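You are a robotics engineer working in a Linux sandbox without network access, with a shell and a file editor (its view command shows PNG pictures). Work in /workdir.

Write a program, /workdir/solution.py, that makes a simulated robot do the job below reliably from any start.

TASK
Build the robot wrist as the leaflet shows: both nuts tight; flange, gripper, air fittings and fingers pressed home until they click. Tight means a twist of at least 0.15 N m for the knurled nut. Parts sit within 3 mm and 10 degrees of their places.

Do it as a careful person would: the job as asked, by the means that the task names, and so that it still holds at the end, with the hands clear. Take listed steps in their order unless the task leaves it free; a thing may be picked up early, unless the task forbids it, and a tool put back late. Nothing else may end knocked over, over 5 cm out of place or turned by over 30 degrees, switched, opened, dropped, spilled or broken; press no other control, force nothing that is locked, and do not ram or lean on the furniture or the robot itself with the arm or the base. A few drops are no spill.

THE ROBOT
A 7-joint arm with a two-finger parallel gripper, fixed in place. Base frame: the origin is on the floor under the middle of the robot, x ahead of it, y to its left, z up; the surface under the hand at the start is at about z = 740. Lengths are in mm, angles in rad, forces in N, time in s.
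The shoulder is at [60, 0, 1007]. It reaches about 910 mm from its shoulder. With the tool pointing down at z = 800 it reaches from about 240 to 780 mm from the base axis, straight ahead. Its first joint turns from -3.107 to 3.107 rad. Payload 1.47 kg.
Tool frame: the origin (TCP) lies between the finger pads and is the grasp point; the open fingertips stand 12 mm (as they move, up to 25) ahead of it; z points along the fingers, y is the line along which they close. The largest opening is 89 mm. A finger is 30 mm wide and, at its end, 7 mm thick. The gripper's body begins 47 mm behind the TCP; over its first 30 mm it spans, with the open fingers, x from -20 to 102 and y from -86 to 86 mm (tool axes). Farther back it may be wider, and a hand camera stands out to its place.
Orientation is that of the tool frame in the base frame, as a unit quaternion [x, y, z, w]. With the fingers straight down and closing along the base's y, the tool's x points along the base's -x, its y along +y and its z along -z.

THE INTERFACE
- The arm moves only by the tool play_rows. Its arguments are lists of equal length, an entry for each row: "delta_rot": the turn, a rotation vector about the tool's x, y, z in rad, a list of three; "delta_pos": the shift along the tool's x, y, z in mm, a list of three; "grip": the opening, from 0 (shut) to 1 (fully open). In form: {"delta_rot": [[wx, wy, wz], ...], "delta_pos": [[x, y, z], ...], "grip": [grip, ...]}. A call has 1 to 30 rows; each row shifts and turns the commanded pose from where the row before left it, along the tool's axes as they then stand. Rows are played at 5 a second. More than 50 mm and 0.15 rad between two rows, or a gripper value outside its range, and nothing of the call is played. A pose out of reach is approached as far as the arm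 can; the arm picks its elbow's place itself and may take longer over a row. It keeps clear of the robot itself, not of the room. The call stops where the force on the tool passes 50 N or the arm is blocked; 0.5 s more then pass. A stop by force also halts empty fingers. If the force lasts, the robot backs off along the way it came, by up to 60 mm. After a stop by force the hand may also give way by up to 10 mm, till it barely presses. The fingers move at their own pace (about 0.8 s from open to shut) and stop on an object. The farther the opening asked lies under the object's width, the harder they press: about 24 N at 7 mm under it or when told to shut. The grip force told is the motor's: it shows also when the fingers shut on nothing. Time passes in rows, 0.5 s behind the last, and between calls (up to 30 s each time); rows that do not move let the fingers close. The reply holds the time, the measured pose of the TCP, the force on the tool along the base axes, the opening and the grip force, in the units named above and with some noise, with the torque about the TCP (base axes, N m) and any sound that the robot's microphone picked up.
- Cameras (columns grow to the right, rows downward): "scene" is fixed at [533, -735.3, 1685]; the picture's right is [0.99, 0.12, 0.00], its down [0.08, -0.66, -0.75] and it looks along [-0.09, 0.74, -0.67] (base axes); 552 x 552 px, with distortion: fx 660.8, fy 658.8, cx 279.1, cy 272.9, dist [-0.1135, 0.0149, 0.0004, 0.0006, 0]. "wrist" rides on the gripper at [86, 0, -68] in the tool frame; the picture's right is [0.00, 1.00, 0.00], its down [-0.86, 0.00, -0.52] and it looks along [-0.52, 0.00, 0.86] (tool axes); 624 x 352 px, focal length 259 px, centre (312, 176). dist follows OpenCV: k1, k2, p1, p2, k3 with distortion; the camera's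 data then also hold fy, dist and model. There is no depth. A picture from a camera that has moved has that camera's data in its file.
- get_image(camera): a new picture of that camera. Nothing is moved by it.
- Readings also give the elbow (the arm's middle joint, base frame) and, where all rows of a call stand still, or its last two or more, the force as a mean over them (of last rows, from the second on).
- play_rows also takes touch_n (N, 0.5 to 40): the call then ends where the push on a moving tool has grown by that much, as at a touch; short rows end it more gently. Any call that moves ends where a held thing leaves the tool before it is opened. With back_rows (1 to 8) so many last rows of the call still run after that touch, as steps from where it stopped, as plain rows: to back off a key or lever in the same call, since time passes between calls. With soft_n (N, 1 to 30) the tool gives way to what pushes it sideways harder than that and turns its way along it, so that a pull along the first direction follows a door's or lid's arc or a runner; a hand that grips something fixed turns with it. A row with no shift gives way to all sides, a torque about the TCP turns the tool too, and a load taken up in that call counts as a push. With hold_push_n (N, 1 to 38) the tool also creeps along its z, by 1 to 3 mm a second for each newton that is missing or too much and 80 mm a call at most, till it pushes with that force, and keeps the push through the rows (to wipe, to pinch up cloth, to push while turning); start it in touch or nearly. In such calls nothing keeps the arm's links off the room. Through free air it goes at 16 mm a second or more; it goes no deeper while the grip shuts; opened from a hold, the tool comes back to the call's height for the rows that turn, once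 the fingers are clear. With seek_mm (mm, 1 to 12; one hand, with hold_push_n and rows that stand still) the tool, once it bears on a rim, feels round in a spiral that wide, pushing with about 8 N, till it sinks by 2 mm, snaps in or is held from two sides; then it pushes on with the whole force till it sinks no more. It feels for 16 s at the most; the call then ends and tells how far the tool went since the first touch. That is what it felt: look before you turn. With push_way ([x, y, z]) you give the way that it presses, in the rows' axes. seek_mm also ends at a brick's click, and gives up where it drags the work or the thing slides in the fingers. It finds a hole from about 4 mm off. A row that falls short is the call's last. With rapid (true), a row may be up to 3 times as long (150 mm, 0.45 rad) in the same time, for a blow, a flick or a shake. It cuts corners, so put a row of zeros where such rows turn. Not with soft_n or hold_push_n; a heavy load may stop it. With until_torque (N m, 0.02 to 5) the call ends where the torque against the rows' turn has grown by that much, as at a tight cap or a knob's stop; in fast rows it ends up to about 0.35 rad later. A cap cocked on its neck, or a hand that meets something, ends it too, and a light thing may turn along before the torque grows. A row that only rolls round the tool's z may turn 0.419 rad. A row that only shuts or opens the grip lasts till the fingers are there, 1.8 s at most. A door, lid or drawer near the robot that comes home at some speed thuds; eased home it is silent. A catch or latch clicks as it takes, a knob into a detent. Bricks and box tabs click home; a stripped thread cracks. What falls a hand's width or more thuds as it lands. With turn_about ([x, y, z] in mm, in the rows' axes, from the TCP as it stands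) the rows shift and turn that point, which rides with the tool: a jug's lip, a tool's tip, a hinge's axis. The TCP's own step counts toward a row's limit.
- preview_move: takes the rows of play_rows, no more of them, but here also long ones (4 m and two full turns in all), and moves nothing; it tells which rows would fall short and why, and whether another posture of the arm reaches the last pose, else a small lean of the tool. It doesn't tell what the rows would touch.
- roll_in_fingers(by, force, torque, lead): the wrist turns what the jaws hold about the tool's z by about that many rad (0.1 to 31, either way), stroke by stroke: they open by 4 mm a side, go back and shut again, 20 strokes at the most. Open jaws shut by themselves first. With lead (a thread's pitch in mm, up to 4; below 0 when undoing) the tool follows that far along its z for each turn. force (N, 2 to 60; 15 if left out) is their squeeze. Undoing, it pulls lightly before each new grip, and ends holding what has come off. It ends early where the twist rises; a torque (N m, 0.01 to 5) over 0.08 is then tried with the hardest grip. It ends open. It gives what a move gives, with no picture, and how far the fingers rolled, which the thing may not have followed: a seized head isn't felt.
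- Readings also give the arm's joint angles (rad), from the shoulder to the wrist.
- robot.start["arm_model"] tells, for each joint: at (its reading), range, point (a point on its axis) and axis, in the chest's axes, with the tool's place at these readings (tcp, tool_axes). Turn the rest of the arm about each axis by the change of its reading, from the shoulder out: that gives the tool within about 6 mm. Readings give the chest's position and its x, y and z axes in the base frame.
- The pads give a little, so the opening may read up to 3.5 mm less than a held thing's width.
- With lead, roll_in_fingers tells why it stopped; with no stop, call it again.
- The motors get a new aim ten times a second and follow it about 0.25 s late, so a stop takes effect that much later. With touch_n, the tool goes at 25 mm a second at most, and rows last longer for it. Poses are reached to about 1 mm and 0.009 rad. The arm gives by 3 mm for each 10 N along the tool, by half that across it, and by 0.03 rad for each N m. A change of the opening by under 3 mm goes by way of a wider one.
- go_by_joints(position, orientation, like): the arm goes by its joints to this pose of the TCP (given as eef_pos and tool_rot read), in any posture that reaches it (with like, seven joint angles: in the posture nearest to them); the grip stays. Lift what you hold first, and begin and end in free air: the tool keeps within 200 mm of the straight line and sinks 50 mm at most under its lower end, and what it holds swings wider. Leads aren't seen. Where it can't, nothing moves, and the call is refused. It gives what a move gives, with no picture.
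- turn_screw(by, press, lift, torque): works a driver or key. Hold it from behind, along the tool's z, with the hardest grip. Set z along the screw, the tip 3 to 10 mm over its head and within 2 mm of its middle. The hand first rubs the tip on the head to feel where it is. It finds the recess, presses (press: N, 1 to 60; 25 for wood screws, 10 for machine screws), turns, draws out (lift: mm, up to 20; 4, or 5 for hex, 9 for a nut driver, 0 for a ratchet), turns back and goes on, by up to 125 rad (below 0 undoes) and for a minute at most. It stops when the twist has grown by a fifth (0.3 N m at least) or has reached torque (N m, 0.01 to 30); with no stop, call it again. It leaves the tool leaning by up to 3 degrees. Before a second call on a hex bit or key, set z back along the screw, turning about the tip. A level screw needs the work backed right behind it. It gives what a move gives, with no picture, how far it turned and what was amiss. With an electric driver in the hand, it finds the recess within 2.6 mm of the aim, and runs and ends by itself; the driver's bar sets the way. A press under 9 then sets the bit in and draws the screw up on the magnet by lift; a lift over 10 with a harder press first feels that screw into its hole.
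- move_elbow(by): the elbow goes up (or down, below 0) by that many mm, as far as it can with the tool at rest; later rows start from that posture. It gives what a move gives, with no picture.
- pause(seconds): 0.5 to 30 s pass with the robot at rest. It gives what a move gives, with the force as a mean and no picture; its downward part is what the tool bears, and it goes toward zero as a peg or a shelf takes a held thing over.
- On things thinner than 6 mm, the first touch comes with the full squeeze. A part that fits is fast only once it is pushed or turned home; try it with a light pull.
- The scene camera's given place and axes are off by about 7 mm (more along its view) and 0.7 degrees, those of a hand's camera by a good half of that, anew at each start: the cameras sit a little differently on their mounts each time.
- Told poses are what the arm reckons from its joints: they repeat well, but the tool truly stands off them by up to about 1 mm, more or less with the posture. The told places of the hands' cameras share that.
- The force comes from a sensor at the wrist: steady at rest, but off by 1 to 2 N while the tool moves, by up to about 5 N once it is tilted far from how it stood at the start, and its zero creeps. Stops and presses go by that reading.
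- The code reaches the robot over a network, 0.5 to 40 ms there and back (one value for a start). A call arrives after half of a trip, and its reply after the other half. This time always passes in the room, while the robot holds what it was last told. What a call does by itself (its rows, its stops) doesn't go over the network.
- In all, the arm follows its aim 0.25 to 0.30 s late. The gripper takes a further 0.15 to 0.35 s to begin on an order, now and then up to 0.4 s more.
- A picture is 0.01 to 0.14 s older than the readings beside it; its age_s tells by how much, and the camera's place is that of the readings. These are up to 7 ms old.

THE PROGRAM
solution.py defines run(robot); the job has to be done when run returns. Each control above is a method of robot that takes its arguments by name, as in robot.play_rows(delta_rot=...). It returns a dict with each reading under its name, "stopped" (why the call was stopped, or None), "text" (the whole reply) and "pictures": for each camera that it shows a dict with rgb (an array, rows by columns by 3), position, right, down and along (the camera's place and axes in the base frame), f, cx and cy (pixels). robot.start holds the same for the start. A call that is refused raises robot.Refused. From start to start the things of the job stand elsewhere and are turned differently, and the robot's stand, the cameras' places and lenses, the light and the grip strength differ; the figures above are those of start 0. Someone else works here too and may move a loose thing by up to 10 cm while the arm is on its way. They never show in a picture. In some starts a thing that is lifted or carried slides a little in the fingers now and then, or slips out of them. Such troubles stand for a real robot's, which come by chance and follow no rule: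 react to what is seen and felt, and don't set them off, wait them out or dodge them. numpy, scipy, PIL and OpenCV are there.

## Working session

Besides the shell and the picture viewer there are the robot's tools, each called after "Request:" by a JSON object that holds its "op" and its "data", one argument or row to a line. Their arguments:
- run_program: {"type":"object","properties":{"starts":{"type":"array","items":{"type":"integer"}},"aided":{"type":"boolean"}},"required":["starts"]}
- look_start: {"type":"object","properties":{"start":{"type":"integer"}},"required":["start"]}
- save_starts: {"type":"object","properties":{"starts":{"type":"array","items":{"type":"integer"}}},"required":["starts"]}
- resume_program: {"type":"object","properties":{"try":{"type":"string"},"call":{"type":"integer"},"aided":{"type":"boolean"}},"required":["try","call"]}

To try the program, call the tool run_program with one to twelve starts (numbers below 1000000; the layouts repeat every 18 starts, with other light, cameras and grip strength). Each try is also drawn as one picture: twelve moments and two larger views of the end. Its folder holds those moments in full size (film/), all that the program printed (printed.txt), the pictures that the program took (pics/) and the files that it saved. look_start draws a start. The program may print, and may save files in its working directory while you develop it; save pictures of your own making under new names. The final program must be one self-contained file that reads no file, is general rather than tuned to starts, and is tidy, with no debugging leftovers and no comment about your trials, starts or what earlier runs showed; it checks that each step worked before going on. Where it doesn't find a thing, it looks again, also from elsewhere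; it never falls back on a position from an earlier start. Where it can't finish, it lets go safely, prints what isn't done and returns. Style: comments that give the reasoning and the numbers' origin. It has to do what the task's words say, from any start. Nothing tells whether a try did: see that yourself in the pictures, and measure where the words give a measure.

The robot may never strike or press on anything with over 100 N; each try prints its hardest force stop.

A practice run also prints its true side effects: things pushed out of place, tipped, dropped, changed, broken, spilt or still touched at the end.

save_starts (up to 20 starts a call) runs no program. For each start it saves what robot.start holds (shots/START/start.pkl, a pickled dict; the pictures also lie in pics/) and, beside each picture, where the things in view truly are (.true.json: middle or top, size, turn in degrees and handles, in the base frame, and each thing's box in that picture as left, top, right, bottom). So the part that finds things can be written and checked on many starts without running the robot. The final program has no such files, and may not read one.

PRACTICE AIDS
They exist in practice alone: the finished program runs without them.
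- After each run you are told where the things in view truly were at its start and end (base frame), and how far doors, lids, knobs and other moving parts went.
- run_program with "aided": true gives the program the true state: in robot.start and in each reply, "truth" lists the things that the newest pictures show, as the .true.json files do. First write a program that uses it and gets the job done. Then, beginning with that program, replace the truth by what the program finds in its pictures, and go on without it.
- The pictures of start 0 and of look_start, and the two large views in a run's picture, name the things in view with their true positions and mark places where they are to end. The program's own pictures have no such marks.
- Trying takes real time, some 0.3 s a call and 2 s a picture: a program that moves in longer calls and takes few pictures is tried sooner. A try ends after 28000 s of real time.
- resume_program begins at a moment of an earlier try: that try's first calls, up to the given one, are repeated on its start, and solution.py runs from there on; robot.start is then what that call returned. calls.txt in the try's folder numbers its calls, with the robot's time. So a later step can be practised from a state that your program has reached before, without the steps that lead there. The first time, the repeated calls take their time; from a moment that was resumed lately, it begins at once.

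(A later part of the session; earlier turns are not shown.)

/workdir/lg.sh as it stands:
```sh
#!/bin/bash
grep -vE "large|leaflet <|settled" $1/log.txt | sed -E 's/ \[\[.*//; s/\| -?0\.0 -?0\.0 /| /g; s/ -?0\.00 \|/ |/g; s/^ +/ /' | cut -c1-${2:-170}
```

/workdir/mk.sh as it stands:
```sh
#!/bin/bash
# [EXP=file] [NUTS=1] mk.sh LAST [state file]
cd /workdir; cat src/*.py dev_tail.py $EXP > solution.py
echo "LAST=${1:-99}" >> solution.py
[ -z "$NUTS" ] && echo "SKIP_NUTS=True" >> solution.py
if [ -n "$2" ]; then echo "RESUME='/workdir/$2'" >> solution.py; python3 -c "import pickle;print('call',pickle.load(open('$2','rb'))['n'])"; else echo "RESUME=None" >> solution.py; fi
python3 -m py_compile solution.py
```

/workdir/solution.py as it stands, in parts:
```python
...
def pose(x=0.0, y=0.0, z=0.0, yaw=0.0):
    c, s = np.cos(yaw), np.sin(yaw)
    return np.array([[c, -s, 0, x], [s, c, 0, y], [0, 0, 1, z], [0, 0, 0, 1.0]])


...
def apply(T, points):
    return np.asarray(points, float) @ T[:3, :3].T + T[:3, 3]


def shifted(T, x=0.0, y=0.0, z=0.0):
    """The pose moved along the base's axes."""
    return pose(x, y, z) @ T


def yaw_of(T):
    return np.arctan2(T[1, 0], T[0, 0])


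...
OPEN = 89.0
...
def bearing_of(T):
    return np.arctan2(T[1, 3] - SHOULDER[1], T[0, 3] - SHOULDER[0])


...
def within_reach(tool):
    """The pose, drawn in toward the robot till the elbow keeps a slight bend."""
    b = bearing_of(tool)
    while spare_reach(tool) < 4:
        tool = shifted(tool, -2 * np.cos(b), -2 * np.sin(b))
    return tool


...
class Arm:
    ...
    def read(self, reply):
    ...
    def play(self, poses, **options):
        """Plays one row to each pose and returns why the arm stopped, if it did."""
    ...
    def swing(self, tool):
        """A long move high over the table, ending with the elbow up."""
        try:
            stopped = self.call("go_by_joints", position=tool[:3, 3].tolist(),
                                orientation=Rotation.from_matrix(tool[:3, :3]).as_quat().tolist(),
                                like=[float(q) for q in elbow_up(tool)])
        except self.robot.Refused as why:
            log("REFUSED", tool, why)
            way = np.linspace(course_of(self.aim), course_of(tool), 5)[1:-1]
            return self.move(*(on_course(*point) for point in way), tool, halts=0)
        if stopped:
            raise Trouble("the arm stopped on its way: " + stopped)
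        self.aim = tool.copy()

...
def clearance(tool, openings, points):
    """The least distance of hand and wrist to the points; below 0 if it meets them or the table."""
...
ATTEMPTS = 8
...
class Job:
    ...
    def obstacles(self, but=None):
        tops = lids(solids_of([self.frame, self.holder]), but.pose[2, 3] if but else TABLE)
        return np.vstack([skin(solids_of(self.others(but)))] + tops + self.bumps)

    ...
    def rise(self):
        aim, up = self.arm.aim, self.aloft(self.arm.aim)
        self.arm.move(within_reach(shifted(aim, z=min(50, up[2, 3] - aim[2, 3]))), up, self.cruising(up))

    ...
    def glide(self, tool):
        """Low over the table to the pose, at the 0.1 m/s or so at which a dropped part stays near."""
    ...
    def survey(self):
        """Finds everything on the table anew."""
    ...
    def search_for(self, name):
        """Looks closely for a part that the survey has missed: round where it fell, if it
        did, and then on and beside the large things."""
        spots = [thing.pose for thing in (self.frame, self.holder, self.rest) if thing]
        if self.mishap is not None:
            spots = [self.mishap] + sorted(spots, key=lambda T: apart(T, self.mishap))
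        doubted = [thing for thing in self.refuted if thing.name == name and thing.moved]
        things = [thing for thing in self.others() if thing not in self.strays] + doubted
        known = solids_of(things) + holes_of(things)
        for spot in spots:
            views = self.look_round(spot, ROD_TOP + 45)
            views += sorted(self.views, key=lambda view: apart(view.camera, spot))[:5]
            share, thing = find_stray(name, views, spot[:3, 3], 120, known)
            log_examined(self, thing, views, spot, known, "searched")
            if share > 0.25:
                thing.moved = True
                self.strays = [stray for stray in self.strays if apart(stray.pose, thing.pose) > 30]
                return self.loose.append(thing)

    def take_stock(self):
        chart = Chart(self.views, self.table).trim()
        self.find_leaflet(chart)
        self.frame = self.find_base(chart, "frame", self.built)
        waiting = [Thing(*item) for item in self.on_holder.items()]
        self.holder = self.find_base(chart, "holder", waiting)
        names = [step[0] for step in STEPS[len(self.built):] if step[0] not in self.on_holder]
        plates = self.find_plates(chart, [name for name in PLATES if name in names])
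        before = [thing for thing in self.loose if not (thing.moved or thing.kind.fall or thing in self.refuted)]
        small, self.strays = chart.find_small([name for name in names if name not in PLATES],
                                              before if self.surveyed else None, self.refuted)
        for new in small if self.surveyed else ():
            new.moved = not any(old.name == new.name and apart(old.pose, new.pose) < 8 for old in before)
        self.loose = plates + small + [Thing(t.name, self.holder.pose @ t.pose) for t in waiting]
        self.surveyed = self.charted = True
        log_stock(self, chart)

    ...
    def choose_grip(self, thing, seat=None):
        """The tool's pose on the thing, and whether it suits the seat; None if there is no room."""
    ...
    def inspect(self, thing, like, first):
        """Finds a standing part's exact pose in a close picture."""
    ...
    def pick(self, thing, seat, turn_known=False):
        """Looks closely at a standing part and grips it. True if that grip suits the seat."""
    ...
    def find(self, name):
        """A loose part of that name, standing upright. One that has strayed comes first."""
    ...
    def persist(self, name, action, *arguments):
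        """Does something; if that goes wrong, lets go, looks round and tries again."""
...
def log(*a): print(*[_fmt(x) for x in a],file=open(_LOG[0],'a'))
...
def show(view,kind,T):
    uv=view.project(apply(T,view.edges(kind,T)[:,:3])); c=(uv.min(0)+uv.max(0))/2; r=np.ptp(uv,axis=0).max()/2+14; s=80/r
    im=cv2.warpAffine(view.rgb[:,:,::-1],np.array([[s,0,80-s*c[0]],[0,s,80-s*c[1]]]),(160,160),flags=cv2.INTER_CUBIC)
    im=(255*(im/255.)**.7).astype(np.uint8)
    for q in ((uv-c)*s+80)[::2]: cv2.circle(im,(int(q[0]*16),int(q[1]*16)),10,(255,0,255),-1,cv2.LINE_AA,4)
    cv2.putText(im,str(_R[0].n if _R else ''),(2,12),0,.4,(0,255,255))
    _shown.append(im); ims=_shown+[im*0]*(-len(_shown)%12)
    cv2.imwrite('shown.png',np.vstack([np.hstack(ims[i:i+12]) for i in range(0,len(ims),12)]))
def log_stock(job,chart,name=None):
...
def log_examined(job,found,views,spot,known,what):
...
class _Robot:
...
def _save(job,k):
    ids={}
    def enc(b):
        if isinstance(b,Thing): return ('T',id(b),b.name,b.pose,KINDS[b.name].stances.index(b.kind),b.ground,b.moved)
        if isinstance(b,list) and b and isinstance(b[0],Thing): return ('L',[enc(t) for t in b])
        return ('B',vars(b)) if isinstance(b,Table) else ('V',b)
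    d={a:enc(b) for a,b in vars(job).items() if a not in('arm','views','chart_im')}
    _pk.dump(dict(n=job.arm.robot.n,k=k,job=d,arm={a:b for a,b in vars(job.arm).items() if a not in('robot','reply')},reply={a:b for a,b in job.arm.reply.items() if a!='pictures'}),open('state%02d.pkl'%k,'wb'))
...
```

```bash
cd /workdir && cat > mkfinal.py <<'EOF'
import glob,re,ast,sys
out=[]
for p in sorted(glob.glob('src/*.py')):
    for l in open(p).read().split('\n')[:-1]:
        t=l.strip()
        if t.startswith(('log(','show(','log_stock(','log_examined(')) or t.endswith('# dev'): continue
        out.append(l.replace('except self.robot.Refused as why:','except self.robot.Refused:'))
s='\n'.join(out).rstrip()+'\n'
open(sys.argv[1] if len(sys.argv)>1 else 'solution.py','w').write(s)
tree=ast.parse(s)
names=[n.id for n in ast.walk(tree) if isinstance(n,ast.Name) and isinstance(n.ctx,ast.Load)]+[n.attr for n in ast.walk(tree) if isinstance(n,ast.Attribute) and isinstance(n.ctx,ast.Load)]
for n in ast.walk(tree):
    if isinstance(n,(ast.FunctionDef,ast.ClassDef)) and n.name not in names and not n.name.startswith('__'): print('unused def',n.name)
    if isinstance(n,ast.FunctionDef):
        loads={m.id for m in ast.walk(n) if isinstance(m,ast.Name) and isinstance(m.ctx,ast.Load)}
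        for m in ast.walk(n):
            if isinstance(m,ast.Name) and isinstance(m.ctx,ast.Store) and m.id not in loads and m.id!='_': print('unused var',n.name,m.id)
        for a in n.args.args:
            if a.arg not in loads and a.arg!='self': print('unused arg',n.name,a.arg)
    if isinstance(n,ast.Attribute) and isinstance(n.ctx,ast.Store) and n.attr not in names: print('unused attr',n.attr)
for n in tree.body:
    if isinstance(n,ast.Assign):
        for m in ast.walk(n):
            if isinstance(m,ast.Name) and isinstance(m.ctx,ast.Store) and m.id not in names: print('unused global',m.id)
print(len(out),'lines; longest',max(map(len,out)),'over 110:',sum(len(l)>110 for l in out))
EOF
python3 mkfinal.py tmp/final.py
cat > tmp/e_drop.py <<'EOF'
def run(robot):
    job=Job(_Robot(robot)); job.persist('s',job.survey)
    sets=[[('air fitting','frame',-55,45,60),('knurled nut','holder',10,-5,30),('ball bearing','holder',40,10,25)],
          [('long spacer','frame',60,-50,50),('gripper finger','frame',0,20,130),('driver board','holder',0,50,25)],
          [('shaft coupling','frame',-30,25,130),('output shaft','holder',30,0,30),('gripper body','frame',0,55,130)],
          [('short spacer','frame',30,25,60),('air fitting','holder',-20,0,30),('tool flange','frame',-20,40,130)]]
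    todo=sets[int(abs(robot.start['eef_pos'][0])*10)%4 if PICKSET is None else PICKSET[int(round(job.frame.pose[0,3]))//20]]
    log('SET',todo,robot.start['eef_pos'])
    def drop(name,where,x,y,z):
        if not job.charted: job.survey()
        thing=job.find(name); log('DROP',name,job.arm.robot.n)
        job.pick(thing,None)
        p=apply(getattr(job,where).pose,[x,y,z])
        T=pose(*p,bearing_of(pose(*p))-yaw_of(job.grip))
        tool=T@job.grip
        pts=job.obstacles()
        while clearance(tool,[job.arm.opening+10],pts)<8: tool=shifted(tool,z=5)
        job.glide(within_reach(tool)); job.mishap=job.arm.tool
        job.arm.grip=min(OPEN,job.arm.opening+10); job.arm.play([job.arm.aim]*3); job.held=None; job.charted=False
        log('DROPPED from',job.arm.tool)
    def right(name):
        if not job.charted: job.survey()
        log('RIGHT',name,job.arm.robot.n,job.arm.reply['t']); thing=job.find(name)
        job.inspect(thing,job.choose_grip(thing)[0],True); log('UP',name,job.arm.reply['t'],thing.pose)
    try:
        for k,t in enumerate(todo):
            job.persist(t[0],drop,*t); _save(job,1+k)
            try: job.persist(t[0],right,t[0])
            except Trouble as e: log('GAVE UP',e)
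        job.rise()
    except Exception: log('FAILED',_tb.format_exc())
PICKSET=None; ATTEMPTS=3
EOF
python3 - <<'EOF'
import pickle
for s in range(36):
    d=pickle.load(open(f'/workdir/shots/{s}/start.pkl','rb')); print(s,int(abs(d['eef_pos'][0])*10)%4,end=' | ')
EOF
EXP=tmp/e_drop.py ./mk.sh 99
```

```text
unused def run
unused def on_level
unused var put arm
unused var put cost
unused var tighten arm
1978 lines; longest 113 over 110: 3
0 2 | 1 0 | 2 0 | 3 3 | 4 2 | 5 2 | 6 2 | 7 0 | 8 3 | 9 2 | 10 1 | 11 1 | 12 1 | 13 0 | 14 0 | 15 0 | 16 1 | 17 3 | 18 3 | 19 0 | 20 3 | 21 1 | 22 3 | 23 2 | 24 3 | 25 2 | 26 1 | 27 2 | 28 2 | 29 2 | 30 2 | 31 1 | 32 2 | 33 3 | 34 1 | 35 3 | 
```

Request:
{"op": "run_program", "data": {
  "starts": [1,10,5,8],
  "aided": true
}}

```text
start 1: the program ran to its end; ended at 978 s after 550 calls; force stops 0; side effects: none; picture: runs/025_start1/film.png
truly, at the start (base frame, mm): wrist frame middle [479.0, 206.0, 796.0], turned -24.0 degrees; stepper motor middle [158.0, 526.0, 765.0], turned -141.0 degrees; driver board middle [371.0, 465.0, 765.0], turned -47.0 degrees; long spacer middle [332.0, 257.0, 759.0], turned 153.0 degrees; short spacer middle [124.0, 465.0, 752.0], turned -93.0 degrees; long spacer middle [195.0, 333.0, 759.0], turned 177.0 degrees; short spacer middle [247.0, 272.0, 752.0], turned -60.0 degrees; motor plate middle [655.0, 79.0, 755.0], turned -36.0 degrees; bearing plate middle [702.0, 144.0, 756.0], turned -36.0 degrees; shaft coupling middle [301.0, 195.0, 752.0], turned 121.0 degrees; output shaft middle [200.0, 408.0, 759.0], turned 24.0 degrees; ball bearing middle [416.0, 423.0, 763.0], turned -47.0 degrees; knurled nut middle [736.0, 32.0, 747.0], turned -48.0 degrees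; knurled nut middle [490.0, -11.0, 747.0], turned 34.0 degrees; tool flange middle [736.0, -176.0, 749.0], turned 34.0 degrees; gripper body middle [500.0, 567.0, 755.0], turned -109.0 degrees
truly, at the end (base frame, mm): wrist frame middle [479.0, 206.0, 796.0], turned -24.0 degrees; stepper motor middle [158.0, 526.0, 765.0], turned -141.0 degrees; driver board middle [370.0, 465.0, 765.0], turned -47.0 degrees; long spacer middle [332.0, 257.0, 759.0], turned 153.0 degrees; short spacer middle [124.0, 465.0, 752.0], turned -93.0 degrees; long spacer middle [195.0, 333.0, 759.0], turned 177.0 degrees; short spacer middle [247.0, 272.0, 752.0], turned -60.0 degrees; motor plate middle [655.0, 79.0, 755.0], turned -36.0 degrees; bearing plate middle [702.0, 144.0, 756.0], turned -36.0 degrees; shaft coupling middle [301.0, 195.0, 752.0], turned 121.0 degrees; output shaft middle [200.0, 408.0, 759.0], turned 24.0 degrees; ball bearing middle [387.0, 425.0, 755.0], turned -45.0 degrees; knurled nut middle [409.0, 550.0, 747.0], turned 34.0 degrees; knurled nut middle [490.0, -11.0, 747.0], turned 34.0 degrees; tool flange middle [736.0, -176.0, 749.0], turned 34.0 degrees; gripper body middle [500.0, 567.0, 755.0], turned -109.0 degrees
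ball bearing: it is not in sight
ball bearing: it is not in sight
ball bearing: it is not in sight

start 10: the program ran to its end; ended at 771 s after 410 calls; force stops 0; side effects: none; picture: runs/025_start10/film.png
truly, at the start (base frame, mm): wrist frame middle [613.0, 194.0, 796.0], turned 50.0 degrees; stepper motor middle [500.0, 244.0, 765.0], turned 36.0 degrees; driver board middle [443.0, 489.0, 765.0], turned -38.0 degrees; long spacer middle [479.0, 615.0, 759.0], turned 6.0 degrees; short spacer middle [592.0, 334.0, 752.0], turned -86.0 degrees; long spacer middle [400.0, 281.0, 759.0], turned 68.0 degrees; short spacer middle [150.0, 404.0, 752.0], turned 58.0 degrees; motor plate middle [687.0, -9.0, 755.0], turned -35.0 degrees; bearing plate middle [733.0, 56.0, 756.0], turned -35.0 degrees; shaft coupling middle [489.0, 346.0, 752.0], turned -27.0 degrees; output shaft middle [226.0, 487.0, 759.0], turned -43.0 degrees; ball bearing middle [494.0, 454.0, 763.0], turned -38.0 degrees; knurled nut middle [487.0, 89.0, 747.0], turned -139.0 degrees; knurled nut middle [772.0, -114.0, 747.0], turned 4.0 degrees; tool flange middle [606.0, -51.0, 749.0], turned 70.0 degrees; gripper body middle [356.0, 357.0, 755.0], turned -149.0 degrees
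truly, at the end (base frame, mm): wrist frame middle [613.0, 194.0, 796.0], turned 50.0 degrees; stepper motor middle [500.0, 244.0, 765.0], turned 36.0 degrees; driver board middle [442.0, 487.0, 765.0], turned -38.0 degrees; long spacer middle [725.0, 203.0, 759.0], turned -135.0 degrees; short spacer middle [592.0, 334.0, 752.0], turned -86.0 degrees; short spacer middle [150.0, 404.0, 752.0], turned 58.0 degrees; motor plate middle [687.0, -9.0, 755.0], turned -35.0 degrees; bearing plate middle [733.0, 56.0, 756.0], turned -35.0 degrees; shaft coupling middle [489.0, 346.0, 752.0], turned -27.0 degrees; output shaft middle [226.0, 487.0, 759.0], turned -43.0 degrees; ball bearing middle [493.0, 453.0, 763.0], turned -38.0 degrees; knurled nut middle [487.0, 89.0, 747.0], turned -139.0 degrees; knurled nut middle [772.0, -114.0, 747.0], turned 4.0 degrees; tool flange middle [606.0, -51.0, 749.0], turned 70.0 degrees; gripper body middle [356.0, 357.0, 755.0], turned -149.0 degrees; gripper finger middle [599.0, 191.0, 773.0], turned -129.0 degrees
driver board: it is not where it was

start 5: the program ran to its end; ended at 554 s after 301 calls; force stops 0; side effects: none; picture: runs/025_start5/film.png
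truly, at the start (base frame, mm): wrist frame middle [360.0, 236.0, 796.0], turned 0.0 degrees; stepper motor middle [186.0, 302.0, 765.0], turned 149.0 degrees; driver board middle [315.0, 535.0, 765.0], turned -46.0 degrees; long spacer middle [194.0, 400.0, 759.0], turned 146.0 degrees; short spacer middle [220.0, 653.0, 752.0], turned 17.0 degrees; long spacer middle [175.0, 484.0, 759.0], turned 31.0 degrees; short spacer middle [270.0, 339.0, 752.0], turned -74.0 degrees; motor plate middle [657.0, 141.0, 755.0], turned -45.0 degrees; bearing plate middle [714.0, 197.0, 756.0], turned -45.0 degrees; shaft coupling middle [498.0, 412.0, 752.0], turned -142.0 degrees; output shaft middle [409.0, 612.0, 759.0], turned 120.0 degrees; ball bearing middle [361.0, 493.0, 763.0], turned -46.0 degrees; knurled nut middle [771.0, 75.0, 747.0], turned -125.0 degrees; knurled nut middle [510.0, 37.0, 747.0], turned 60.0 degrees; tool flange middle [439.0, 118.0, 749.0], turned -43.0 degrees; gripper body middle [88.0, 423.0, 755.0], turned 126.0 degrees
truly, at the end (base frame, mm):

start 8: the program ran to its end; ended at 891 s after 502 calls; force stops 0; side effects: none; picture: runs/025_start8/film.png
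truly, at the start (base frame, mm): wrist frame middle [524.0, 314.0, 796.0], turned 36.0 degrees; stepper motor middle [254.0, 318.0, 765.0], turned 139.0 degrees; driver board middle [471.0, 550.0, 765.0], turned -57.0 degrees; long spacer middle [492.0, 176.0, 759.0], turned -14.0 degrees; short spacer middle [320.0, 331.0, 752.0], turned 72.0 degrees; long spacer middle [313.0, 525.0, 759.0], turned 104.0 degrees; short spacer middle [598.0, 457.0, 752.0], turned -173.0 degrees; motor plate middle [698.0, 178.0, 755.0], turned -66.0 degrees; bearing plate middle [771.0, 210.0, 756.0], turned -66.0 degrees; shaft coupling middle [666.0, 55.0, 752.0], turned -93.0 degrees; output shaft middle [368.0, 204.0, 759.0], turned 6.0 degrees; ball bearing middle [508.0, 500.0, 763.0], turned -57.0 degrees; knurled nut middle [527.0, 141.0, 747.0], turned 126.0 degrees; knurled nut middle [497.0, 95.0, 747.0], turned 17.0 degrees; tool flange middle [382.0, 270.0, 749.0], turned -23.0 degrees; gripper body middle [192.0, 385.0, 755.0], turned 100.0 degrees
truly, at the end (base frame, mm): wrist frame middle [524.0, 314.0, 796.0], turned 36.0 degrees; stepper motor middle [254.0, 318.0, 765.0], turned 139.0 degrees; driver board middle [471.0, 550.0, 765.0], turned -57.0 degrees; long spacer middle [492.0, 176.0, 759.0], turned -14.0 degrees; short spacer middle [320.0, 331.0, 752.0], turned 72.0 degrees; long spacer middle [313.0, 525.0, 759.0], turned 104.0 degrees; short spacer middle [620.0, 462.0, 752.0], turned -40.0 degrees; motor plate middle [698.0, 178.0, 755.0], turned -66.0 degrees; bearing plate middle [771.0, 210.0, 756.0], turned -66.0 degrees; shaft coupling middle [666.0, 55.0, 752.0], turned -93.0 degrees; output shaft middle [368.0, 204.0, 759.0], turned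 6.0 degrees; ball bearing middle [508.0, 500.0, 763.0], turned -57.0 degrees; knurled nut middle [527.0, 141.0, 747.0], turned 126.0 degrees; knurled nut middle [497.0, 95.0, 747.0], turned 17.0 degrees; tool flange middle [485.0, 334.0, 769.0], turned -13.0 degrees; gripper body middle [192.0, 385.0, 755.0], turned 100.0 degrees
tool flange: it is not in sight
tool flange: it is not in sight
tool flange: it is not in sight
```

```bash
cd /workdir; for s in 1 10 5 8; do echo == $s; ./lg.sh runs/025_start$s 230 | grep -vE "route|grip:|touch|ground|mount"; done
```

```text
== 1
STOCK missing [] strays [] moved [] least 0.43 cpu 34
SET [('air fitting', 'frame', -55, 45, 60), ('knurled nut', 'holder', 10, -5, 30), ('ball bearing', 'holder', 40, 10, 25)] [422.0, 7.8, 1076.7]
DROP air fitting 51
 seen <0.34 0.24 | -0.0> 0.75
 gripped 12.00 27.60 [ 0.1  -0.17 -0.25] <0.05 0.43 -0.66 | -0.1 -0.0 -0.0>
DROPPED from <445.10 269.70 835.00 | 171.5 53.9 0.0>
STOCK missing ['air fitting'] strays [] moved [] least 0.63 cpu 53
 searched air fitting <438.75 281.45 749.00 | 120.0> off 13.64 ['s1 z9 556/0.43', 's2 z9 538/0.53', 's0 z9 507/0.51', 's1 z0 444/0.36'] cpu 62
RIGHT air fitting 110 186.60
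 examined air fitting <439.95 280.25 749.00 | 120.0> off 1.70 ['s1 z9 1521/0.58', 's2 z9 1383/0.61', 's0 z9 1269/0.52'] cpu 66
 gripped 12.00 27.70 [ 0.07 -0.33  0.16] <-0.13 -0.48 0.14 | 0.2 0.0 0.0>
 examined air fitting <526.88 54.02 740.00 | 172.5> off 0.00 ['s1 z0 1899/0.57', 's2 z0 1438/0.43', 's0 z0 1230/0.39'] cpu 67
 gripped 12.00 28.10 [-0.28 -0.17 -0.58] <-0.33 -0.43 0.15 | -0.2 0.1 -0.2>
 examined air fitting <495.04 72.18 740.00 | 0.0> off 1.70 ['s0 z0 2173/0.75', 's2 z0 1952/0.68', 's1 z0 1337/0.44'] cpu 69
 seen <-0.43 0.33 | -0.0> 0.79
UP air fitting 289.20 <494.60 72.51 740.00 | -0.0>
DROP knurled nut 154
 seen <-0.58 -0.10 | 0.0> 0.91
 gripped 21.60 27.80 [ 0.02 -0.01  0.07] <0.11 0.15 0.13 | 0.2 -0.1 -0.2>
DROPPED from <354.40 436.30 797.40 | -158.8 -84.5 0.4>
STOCK missing ['knurled nut'] strays [] moved [] least 0.92 cpu 86
 searched knurled nut <354.80 436.90 750.00 | 0.0> off 1.41 ['s0 z10 1690/0.72', 's1 z10 1577/0.78'] cpu 90
 true knurled nut [ 0.2 -0.9  8. ] z 18.00 yaw 32.00 tilt 0
RIGHT knurled nut 214 385.60
 examined knurled nut <353.60 435.10 750.00 | 0.0> off 2.16 ['s0 z10 4019/0.63', 's1 z10 3831/0.59'] cpu 93
 true knurled nut [1.4 0.9 8. ] z 18.00 yaw 32.00 tilt 0
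 gripped 21.60 27.50 [-0.12 -0.14  0.23] <-0.20 -0.47 -0.07 | -0.1 -0.1 0.0>
 examined knurled nut <408.28 549.42 740.00 | 0.0> off 0.60 ['s0 z0 4427/0.64', 's1 z0 3938/0.58'] cpu 94
 true knurled nut [0.72 0.58 7.  ] z 7.00 yaw 34.00 tilt 0
 seen <0.55 0.41 | -0.0> 0.98
UP knurled nut 436.40 <408.84 549.83 740.00 | -0.0>
DROP ball bearing 240
 seen <0.63 0.23 | 0.0> 0.95
 seen <-0.42 0.24 | -0.0> 0.98
 gripped 26.00 28.20 [-0.16 -0.25  0.41] <0.40 -0.04 -0.16 | 0.0 -0.1 -0.1>
DROPPED from <386.90 425.30 818.10 | 161.4 79.2 -0.2>
STOCK missing ['ball bearing'] strays [] moved [] least 0.68 cpu 115
 searched ball bearing <387.80 425.15 750.00 | 0.0> off 1.14 ['s0 z10 515/0.17', 's1 z10 284/0.13'] cpu 119
 true ball bearing [-0.8  -0.15  5.  ] z 15.00 yaw -45.00 tilt 0
 searched ball bearing <386.41 424.97 750.00 | 0.0> off 41.56 ['s0 z10 617/0.20', 's1 z10 329/0.15'] cpu 123
 true ball bearing [0.59 0.03 5.  ] z 15.00 yaw -45.00 tilt 0
 searched ball bearing <598.63 100.19 740.00 | 0.0> off 160.34 ['s1 z0 47/0.03', 's0 z20 5/0.00', 's1 z20 4/0.00'] cpu 129
 searched ball bearing <705.65 86.59 740.00 | 49.1> off 37.29 ['s1 z0 58/0.10', 's0 z0 48/0.04', 's1 z20 30/0.03'] cpu 134
RIGHT ball bearing 351 629.60
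TROUBLE ball bearing it is not in sight <678.20 112.00 897.90 | -53.8 -171.7 -0.0> 629.60
STOCK missing ['ball bearing'] strays [] moved [] least 0.91 cpu 153
 searched ball bearing <386.25 425.15 750.00 | 0.0> off 0.78 ['s0 z10 564/0.19', 's1 z10 318/0.15'] cpu 156
 true ball bearing [ 0.75 -0.15  5.  ] z 15.00 yaw -45.00 tilt 0
 searched ball bearing <386.40 424.86 750.00 | 0.0> off 41.56 ['s0 z10 534/0.18', 's1 z10 299/0.14'] cpu 160
 true ball bearing [0.6  0.14 5.  ] z 15.00 yaw -45.00 tilt 0
 searched ball bearing <465.34 219.57 760.00 | 0.0> off 18.63 ['s0 z20 4/0.00', 's1 z20 3/0.00'] cpu 165
 searched ball bearing <702.69 88.15 740.00 | 65.5> off 35.10 ['s1 z0 63/0.09', 's0 z0 38/0.04', 's0 z18 24/0.02', 's0 z20 4/0.00'] cpu 171
RIGHT ball bearing 450 798.00
TROUBLE ball bearing it is not in sight <677.00 112.00 898.30 | -83.5 159.5 -0.2> 798.00
STOCK missing ['ball bearing'] strays [] moved [] least 0.90 cpu 190
 searched ball bearing <386.25 425.15 750.00 | 0.0> off 0.78 ['s0 z10 538/0.18', 's1 z10 285/0.14'] cpu 193
 true ball bearing [ 0.75 -0.15  5.  ] z 15.00 yaw -45.00 tilt 0
 searched ball bearing <386.47 424.97 750.00 | 0.0> off 41.56 ['s0 z10 502/0.17', 's1 z10 258/0.12'] cpu 197
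 true ball bearing [0.53 0.03 5.  ] z 15.00 yaw -45.00 tilt 0
 searched ball bearing <598.61 100.25 740.00 | 163.6> off 160.34 ['s1 z0 47/0.03', 's1 z20 4/0.00', 's0 z9 3/0.00', 's0 z20 2/0.00'] cpu 201
 searched ball bearing <644.49 137.04 740.00 | 130.9> off 41.97 ['s1 z0 67/0.09', 's0 z0 63/0.06', 's0 z20 15/0.01', 's1 z20 3/0.00'] cpu 206
RIGHT ball bearing 549 970.70
TROUBLE ball bearing it is not in sight <677.70 110.80 897.90 | 83.4 -159.5 0.2> 970.70
GAVE UP the ball bearing could not be fitted
== 10
STOCK missing [] strays [] moved [] least 0.40 cpu 34
SET [('long spacer', 'frame', 60, -50, 50), ('gripper finger', 'frame', 0, 20, 130), ('driver board', 'holder', 0, 50, 25)] [486.1, -83.0, 1031.9]
DROP long spacer 51
 seen <-0.90 0.18 | -0.0> 1.00
 gripped 18.10 26.70 [-0.03  0.23 -0.04] <0.33 -0.21 0.25 | -0.1 0.2 -0.3>
DROPPED from <691.10 209.40 842.30 | 176.0 28.2 -12.1>
STOCK missing [] strays [] moved [('long spacer', 0, array([725., 203.]))] least 0.49 cpu 57
RIGHT long spacer 95 149.30
 examined long spacer <726.36 204.68 740.00 | 0.0> off 1.70 ['s0 z0 2332/0.35', 's1 z0 1315/0.16', 's1 z9 961/0.12'] cpu 60
 true long spacer [-1.36 -1.68 19.  ] z 19.00 yaw -135.00 tilt 0
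 seen <-0.80 -1.21 | -0.0> 1.00
UP long spacer 191.90 <725.56 203.46 740.00 | -0.0>
DROP gripper finger 107
 seen <0.06 -0.40 | 3.6> 0.84
 gripped 17.00 27.30 [-0.14  0.18 -0.1 ] <0.16 0.06 -0.45 | -0.2 -0.1 -0.1>
 [heard 116] thud
DROPPED from <598.20 207.50 921.20 | 176.6 33.1 0.0>
STOCK missing ['gripper finger'] strays [] moved [] least 0.95 cpu 77
 searched gripper finger <593.20 179.05 760.00 | 112.5> off 28.92 ['s3 z20 273/0.21', 's0 z20 226/0.15', 's2 z20 223/0.15', 's1 z20 173/0.08'] cpu 84
 searched gripper finger <592.57 179.81 760.00 | 112.5> off 25.27 ['s3 z20 298/0.22', 's0 z20 250/0.19', 's2 z20 236/0.16', 's1 z20 185/0.09'] cpu 91
 searched gripper finger <706.71 29.32 758.00 | 144.0> off 5.49 ['s1 z18 0/0.00', 's2 z0 0/0.00', 's2 z18 -0/-0.00', 's1 z0 -0/-0.00'] cpu 100
 searched gripper finger <361.38 348.73 740.00 | 164.6> off 136.70 ['s1 z0 0/0.00', 's0 z0 0/0.00', 's2 z0 0/0.00', 's3 z0 0/0.00'] cpu 105
RIGHT gripper finger 214 384.40
 seen <-0.50 -1.07 | -13.5> 0.79
UP gripper finger 396.90 <621.01 361.52 740.00 | 106.5>
DROP driver board 218
 seen <-1.52 0.10 | -0.1> 0.87
 gripped 1.50 23.10 [0.23 0.25 0.85] <-0.09 -0.72 -0.95 | 0.0 0.1 -0.1>
DROPPED from <458.10 508.30 821.40 | -161.8 -78.6 -0.0>
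STOCK missing ['gripper finger'] strays [] moved [('driver board', 1, array([463., 562.]))] least 0.30 cpu 129
 searched gripper finger <549.30 598.50 740.00 | 157.5> off 128.55 ['s0 z0 11/1.81', 's3 z0 8/1.29', 's2 z0 2/0.00', 's1 z0 1/0.00'] cpu 133
RIGHT driver board 277 499.90
 examined driver board <464.02 561.58 740.00 | 81.4> off 0.60 ['s1 z0 8113/0.59', 's2 z0 7351/0.49', 's0 z0 3602/0.32'] cpu 136
 true driver board [-0.58 -0.07  4.  ] z 4.00 yaw -8.00 tilt 90
 gripped 14.10 26.60 [ 0.24 -0.08  4.44] <-1.08 1.40 -2.48 | -0.4 -0.3 -0.1>
 examined driver board <280.37 576.63 740.00 | -62.4> off 35.64 ['s0 z0 -3466/-0.45', 's1 z0 -10630/-0.79', 's2 z0 -11230/-0.80'] cpu 140
TROUBLE driver board it is not where it was <364.90 610.90 819.90 | 131.9 122.3 0.0> 557.20
STOCK missing ['gripper finger'] strays [] moved [('driver board', 1, array([405., 600.]))] least 0.41 cpu 167
 searched gripper finger <591.12 181.25 760.00 | 112.5> off 25.74 ['s3 z20 265/0.21', 's0 z20 238/0.18', 's2 z20 202/0.12', 's1 z20 158/0.08'] cpu 174
 searched gripper finger <360.40 353.59 740.00 | -10.6> off 131.29 ['s2 z0 0/0.00', 's3 z0 0/0.00', 's0 z0 0/0.00', 's1 z0 0/0.00'] cpu 178
 searched gripper finger <605.96 -51.28 740.00 | -92.6> off 129.43 ['s1 z0 0/0.00', 's2 z0 0/0.00', 's1 z18 0/0.00', 's1 z20 0/0.00'] cpu 187
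RIGHT driver board 385 705.70
 examined driver board <404.08 598.92 740.00 | -93.9> off 1.34 ['s1 z0 4411/0.31', 's2 z0 3409/0.22', 's0 z0 1839/0.20'] cpu 189
 true driver board [-0.08 -0.08  4.  ] z 4.00 yaw 176.00 tilt 90
 gripped 15.90 27.00 [ 0.16 -0.1  -0.35] <-0.56 0.31 0.23 | -0.1 0.0 0.1>
 seen <0.65 0.99 | 3.3> 0.76
UP driver board 769.10 <444.28 489.84 744.00 | -34.4>
== 5
STOCK missing [] strays [] moved [] least 0.54 cpu 34
SET [('shaft coupling', 'frame', -30, 25, 130), ('output shaft', 'holder', 30, 0, 30), ('gripper body', 'frame', 0, 55, 130)] [460.6, 57.1, 1045.2]
DROP shaft coupling 51
 seen <-0.10 -0.47 | 37.2> 0.99
 gripped 20.00 27.70 [ 0.09 -0.01  0.02] <0.20 -0.04 -0.15 | -0.1 -0.1 -0.1>
 [heard 60] thud, thud
DROPPED from <330.80 261.70 903.00 | 166.5 67.8 -0.4>
STOCK missing [] strays [] moved [('shaft coupling', 1, array([268., 261.]))] least 0.25 cpu 59
RIGHT shaft coupling 94 143.80
 examined shaft coupling <267.07 259.83 740.00 | 88.6> off 1.34 ['s1 z0 3946/0.44', 's0 z0 2955/0.43'] cpu 61
 true shaft coupling [-0.83  0.05 10.  ] z 10.00 yaw 177.00 tilt 90
 gripped 23.90 27.90 [ 0.12 -0.11  0.31] <0.07 0.12 1.19 | -0.1 0.0 0.1>
 examined shaft coupling <522.76 188.34 740.00 | 22.2> off 10.48 ['s1 z0 6422/0.68', 's0 z0 5072/0.45'] cpu 64
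 true shaft coupling [ 0.09 -0.4  10.  ] z 10.00 yaw 111.00 tilt 90
 gripped 20.00 27.80 [ 0.09 -0.24  0.33] <-0.32 -0.23 -0.33 | 0.1 0.0 -0.0>
 examined shaft coupling <517.57 202.93 740.00 | 27.0> off 0.60 ['s0 z0 5468/0.74', 's1 z0 4580/0.59'] cpu 65
 true shaft coupling [ -1.94 -15.77  10.  ] z 10.00 yaw 111.00 tilt 90
 seen <0.08 -0.02 | -86.8> 0.91
UP shaft coupling 260.60 <517.65 202.95 740.00 | -59.8>
DROP output shaft 138
 seen <-0.63 0.80 | -25.4> 0.76
 gripped 9.70 27.60 [0.1  0.03 0.35] <-0.09 -0.15 0.76 | 0.1>
DROPPED from <318.00 495.80 810.50 | 153.9 93.4 -0.2>
STOCK missing [] strays [] moved [('output shaft', 1, array([237., 443.]))] least 0.73 cpu 88
RIGHT output shaft 183 310.90
 examined output shaft <237.34 444.46 740.00 | -31.1> off 1.34 ['s1 z0 3797/0.72', 's0 z0 1681/0.28'] cpu 89
 gripped 16.10 27.80 [-0.05  0.    0.35] <0.03 -0.21 0.66 | -0.0>
 examined output shaft <-22.41 522.95 740.00 | -80.0> off 0.60 ['s1 z0 3798/0.68', 's0 z0 1710/0.29'] cpu 91
 gripped 9.70 28.20 [-0.01 -0.23  0.14] <0.62 0.67 0.31 | 0.5 -0.1 0.1>
 examined output shaft <9.41 497.91 740.00 | 78.8> off 1.34 ['s0 z0 3662/0.75', 's1 z0 1819/0.38'] cpu 93
 seen <-0.17 0.22 | 6.4> 0.67
UP output shaft 421.50 <9.16 497.78 740.00 | 73.1>
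DROP gripper body 231
 seen <1.69 -0.21 | -0.1> 0.98
 gripped 46.00 28.20 [ 0.15 -0.22  0.55] <-0.38 0.25 -0.35 | 0.2 0.3 -0.1>
 [heard 240] thud
DROPPED from <360.30 291.30 899.30 | -166.5 -67.5 -0.5>
STOCK missing [] strays [] moved [('gripper body', 0, array([362., 331.]))] least 0.62 cpu 115
RIGHT gripper body 274 472.40
 examined gripper body <361.95 325.57 740.00 | 78.3> off 5.40 ['s0 z0 29692/0.46', 's1 z0 26431/0.43', 's2 z0 25301/0.41'] cpu 120
 gripped 46.00 27.30 [0.05 0.02 0.22] <-0.41 -0.68 0.95 | -0.2 0.0 -0.1>
 examined gripper body <481.79 419.79 740.00 | 47.0> off 5.16 ['s0 z0 35084/0.64', 's2 z0 27323/0.48', 's1 z0 26864/0.41'] cpu 126
 seen <-0.72 0.19 | -2.6> 0.98
UP gripper body 551.20 <481.16 419.40 740.00 | 44.4>
== 8
STOCK missing [] strays [] moved [] least 0.40 cpu 34
SET [('short spacer', 'frame', 30, 25, 60), ('air fitting', 'holder', -20, 0, 30), ('tool flange', 'frame', -20, 40, 130)] [399.5, 233.7, 1061.8]
DROP short spacer 51
 seen <1.02 0.51 | 0.0> 0.94
 seen <-0.63 -0.15 | 0.0> 0.62
 gripped 18.00 27.40 [ 0.13 -0.34 -0.08] <0.46 -0.47 -0.15 | -0.1 0.1 -0.2>
DROPPED from <533.90 351.90 889.70 | 170.8 56.7 0.4>
STOCK missing [] strays [] moved [('short spacer', 0, array([621., 464.]))] least 0.59 cpu 57
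RIGHT short spacer 99 153.30
 examined short spacer <619.65 461.94 740.00 | 0.0> off 2.16 ['s0 z0 3774/0.40', 's1 z0 3285/0.35'] cpu 59
 true short spacer [ 0.35  0.06 12.  ] z 12.00 yaw -40.00 tilt 180
 seen <-0.18 -0.08 | 0.0> 0.84
UP short spacer 197.60 <619.46 461.86 740.00 | 0.0>
DROP air fitting 111
 seen <-0.12 -0.58 | -0.0> 0.82
 gripped 11.90 27.60 [ 0.13 -0.12 -0.02] <0.14 -0.31 -0.06 | 0.2 0.1 0.2>
DROPPED from <438.60 553.00 818.60 | -158.9 -83.9 -0.0>
STOCK missing ['air fitting'] strays [] moved [] least 0.75 cpu 75
 searched air fitting <438.35 552.75 750.00 | 0.0> off 0.78 ['s0 z10 681/0.65', 's2 z10 615/0.60', 's1 z10 396/0.32'] cpu 79
RIGHT air fitting 170 293.70
 examined air fitting <437.15 552.15 750.00 | 0.0> off 1.34 ['s0 z10 1913/0.64', 's2 z10 1708/0.58', 's1 z10 1074/0.35'] cpu 80
 gripped 11.60 28.00 [ 0.39 -0.08  0.05] <0.17 -0.63 -0.16 | -0.0>
 examined air fitting <364.38 471.05 740.00 | 0.0> off 0.85 ['s0 z0 2085/0.82', 's2 z0 1880/0.73', 's1 z0 1308/0.44'] cpu 82
 seen <-0.50 -0.20 | -0.0> 0.76
UP air fitting 342.90 <363.88 470.85 740.00 | -0.0>
DROP tool flange 196
 seen <-1.70 0.07 | 82.0> 0.86
 gripped 39.10 28.10 [ 0.52 -0.19  0.23] <0.10 0.20 0.33 | -0.1 -0.0 -0.0>
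 [heard 205] thud
DROPPED from <484.90 334.60 895.10 | 170.2 58.7 0.2>
STOCK missing ['tool flange'] strays [] moved [] least 0.78 cpu 102
 searched tool flange <503.05 323.10 749.00 | 0.0> off 21.35 ['s0 z9 173/0.06', 's0 z20 126/0.04'] cpu 110
 true tool flange [-18.05  10.9   20.  ] z 29.00 yaw -13.00 tilt 41
 searched tool flange <503.83 322.81 749.00 | 146.2> off 22.47 ['s0 z9 127/0.04', 's0 z20 67/0.02'] cpu 116
 true tool flange [21.87  1.15 20.  ] z 29.00 yaw -13.00 tilt 41
 searched tool flange <499.83 655.87 740.00 | 90.0> off 130.55 ['s0 z0 14/0.00'] cpu 120
 searched tool flange <739.98 198.24 740.00 | 146.2> off 8.29 ['s0 z0 -359/-0.12', 's0 z18 -362/-0.13', 's0 z20 -371/-0.13'] cpu 124
RIGHT tool flange 303 530.40
TROUBLE tool flange it is not in sight <732.90 194.10 898.10 | 44.8 174.3 0.4> 530.40
STOCK missing ['tool flange'] strays [] moved [] least 0.61 cpu 145
 searched tool flange <503.05 321.55 749.00 | 123.7> off 22.21 ['s0 z9 222/0.08', 's0 z20 165/0.06'] cpu 153
 true tool flange [20.38  8.09 20.  ] z 29.00 yaw -13.00 tilt 41
 searched tool flange <503.72 322.78 749.00 | 157.5> off 22.47 ['s0 z9 125/0.04', 's0 z20 79/0.03'] cpu 159
 true tool flange [21.58 -3.2  20.  ] z 29.00 yaw -13.00 tilt 41
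 searched tool flange <499.81 654.23 740.00 | 11.2> off 129.13 ['s0 z0 11/0.00'] cpu 163
 searched tool flange <739.98 198.24 740.00 | 146.2> off 8.29 ['s0 z0 -294/-0.10', 's0 z18 -317/-0.11', 's0 z20 -336/-0.12'] cpu 169
RIGHT tool flange 402 706.10
TROUBLE tool flange it is not in sight <732.60 194.50 898.00 | 91.6 -154.9 -0.0> 706.10
STOCK missing ['tool flange'] strays [] moved [('stepper motor', 2, array([265., 316.]))] least 0.60 cpu 186
 searched tool flange <501.50 321.55 749.00 | 157.5> off 20.98 ['s0 z9 218/0.08', 's0 z20 178/0.06'] cpu 192
 true tool flange [20.01 -5.19 20.  ] z 29.00 yaw -13.00 tilt 41
 searched tool flange <503.68 322.84 749.00 | 0.0> off 22.47 ['s0 z9 118/0.04', 's0 z20 82/0.03'] cpu 199
 true tool flange [-18.68  11.16  20.  ] z 29.00 yaw -13.00 tilt 41
 searched tool flange <499.67 654.38 740.00 | 11.2> off 129.13 ['s0 z0 323/0.10'] cpu 202
 searched tool flange <739.98 196.69 740.00 | 0.0> off 7.64 ['s0 z0 -337/-0.12', 's0 z18 -354/-0.12', 's0 z20 -395/-0.14'] cpu 206
RIGHT tool flange 501 884.50
TROUBLE tool flange it is not in sight <732.80 194.20 898.30 | 91.3 -155.0 0.2> 884.50
GAVE UP the tool flange could not be fitted
```

View /workdir/runs/025_start10/shown.png

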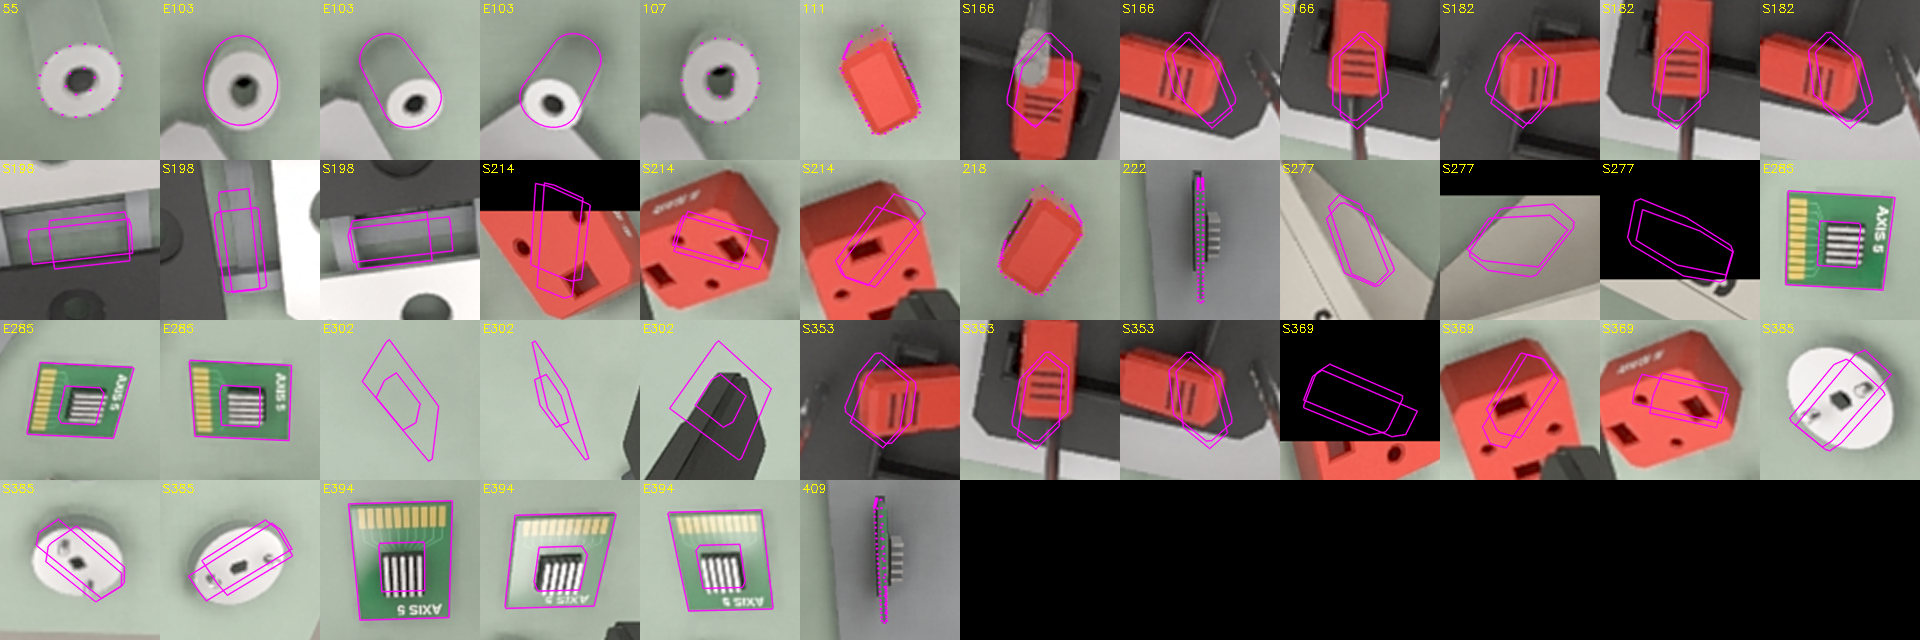

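```bash
cd /workdir && ls runs/025_start10 | head -40; ls runs/025_start10/pics | wc -l; ls runs/*/exam*.pkl | wc -l; cat tex.py; cat st.py
```

```text
calls.txt
chart1.png
chart2.png
chart3.png
chart4.png
chart5.png
exam0103.pkl
exam0166.pkl
exam0182.pkl
exam0198.pkl
exam0214.pkl
exam0277.pkl
exam0285.pkl
exam0302.pkl
exam0353.pkl
exam0369.pkl
exam0385.pkl
exam0394.pkl
film
film.png
log.txt
pics
printed.txt
shown.png
solution.py
state01.pkl
state02.pkl
state03.pkl
224
122
# offline: examine / search on saved pictures
import glob,sys,time,pickle
exec('\n'.join(open(f).read() for f in sorted(glob.glob('/workdir/src/*.py')))+open('dev_tail.py').read())
_LOG[0]='tmp/tp.log'; ims=[]
for f in sys.argv[1:]:
    d=pickle.load(open(f,'rb')); views=[]
    for v in d['views']:
        w=View.__new__(View); vars(w).update(v); views.append(w)
        r,g,b=cv2.split(np.log(cv2.GaussianBlur(w.rgb.astype(np.float32),(0,0),0.6)+25)); w.tones=cv2.merge([(r+g+b)/3,3*(g-(r+b)/2),r-b])
    t0=time.time(); share,th=find_stray(d['name'],views,d['spot'][:3,3],120 if d.get('what')=='searched' else 25,d['others'])
    M=sorted(find_stray.matches,key=lambda m:-m[0])[:3]
    print(f[5:],d.get('what','e')[0],d['name'],['s%d z%.0f %.0f/%.2f'%(KINDS[m[2].name].stances.index(m[2].kind),m[2].ground-TABLE,*m[:2]) for m in M],[(apply(inv(th.pose),t['centre'])[:2].round(1).tolist(),t['centre'][2]-TABLE,t['tilt']) for t in d['truth']] if th else None,'%.0fs'%(time.time()-t0))
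    if th:
        for v in views[:3]:
            im=draw_thing(v,th); cv2.putText(im,f.split('start')[1].replace('exam','')[:-4],(2,12),0,.4,(0,255,255)); ims.append(im)
ims+=[ims[0]*0]*(-len(ims)%12); cv2.imwrite('tmp/a.png',np.vstack([np.hstack(ims[i:i+12]) for i in range(0,len(ims),12)]))
import pickle,sys,numpy as np
for f in sys.argv[1:]:
    st=pickle.load(open(f,'rb'))['job']
    print(f,[(t[2],t[3][:2,3].round().astype(int).tolist()) for t in st['loose'][1] if t[2] in('air fitting','gripper finger','output shaft')])
```

```bash
cd /workdir && ./lg.sh runs/025_start10 230 | sed -n '/RIGHT driver board 277/,/TROUBLE/p'; sed -n 285,303p runs/025_start10/calls.txt | cut -c1-200; ls runs/025_start10/pics | sed -n 150,175p
```

```text
RIGHT driver board 277 499.90
 route 6 [173 140]
 route 7 [140 140 140]
 examined driver board <464.02 561.58 740.00 | 81.4> off 0.60 ['s1 z0 8113/0.59', 's2 z0 7351/0.49', 's0 z0 3602/0.32'] cpu 136
 true driver board [-0.58 -0.07  4.  ] z 4.00 yaw -8.00 tilt 90
 grip: lean 0.00 -0.00 roll -117.12 gape 16.00 room 6.98
 route 4 [140  76]
 ground [ 0.28 -0.68 -3.72] [ 0.2  0.4 -0.1]
 gripped 14.10 26.60 [ 0.24 -0.08  4.44] <-1.08 1.40 -2.48 | -0.4 -0.3 -0.1>
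 route 38 [58 48 48 48 48 48 48 48 48 48 48 48 48]
 touch [-0.04  0.61  0.21] [0.1 0.4 0.3]
 route 6 [80 80]
 route 8 [80 80 80]
 examined driver board <280.37 576.63 740.00 | -62.4> off 35.64 ['s0 z0 -3466/-0.45', 's1 z0 -10630/-0.79', 's2 z0 -11230/-0.80'] cpu 140
TROUBLE driver board it is not where it was <364.90 610.90 819.90 | 131.9 122.3 0.0> 557.20
285 518.4 s get_image
286 523.9 s play_rows
287 525.4 s play_rows
288 527.3 s play_rows
289 528.3 s play_rows
290 529.9 s play_rows
291 536.7 s play_rows
292 539.4 s play_rows
293 543.9 s play_rows
294 545.2 s play_rows
295 547.8 s play_rows
296 550.1 s go_by_joints
297 552.5 s play_rows
298 552.5 s get_image
299 554.6 s play_rows
300 554.7 s get_image
301 557.2 s play_rows
302 557.3 s get_image
303 560.8 s play_rows
296_wrist.png
301_wrist.json
301_wrist.png
305_wrist.json
305_wrist.png
309_wrist.json
309_wrist.png
313_wrist.json
313_wrist.png
318_wrist.json
318_wrist.png
320_wrist.json
320_wrist.png
322_wrist.json
322_wrist.png
336_wrist.json
336_wrist.png
338_wrist.json
338_wrist.png
340_wrist.json
340_wrist.png
346_wrist.json
346_wrist.png
349_wrist.json
349_wrist.png
352_wrist.json
```

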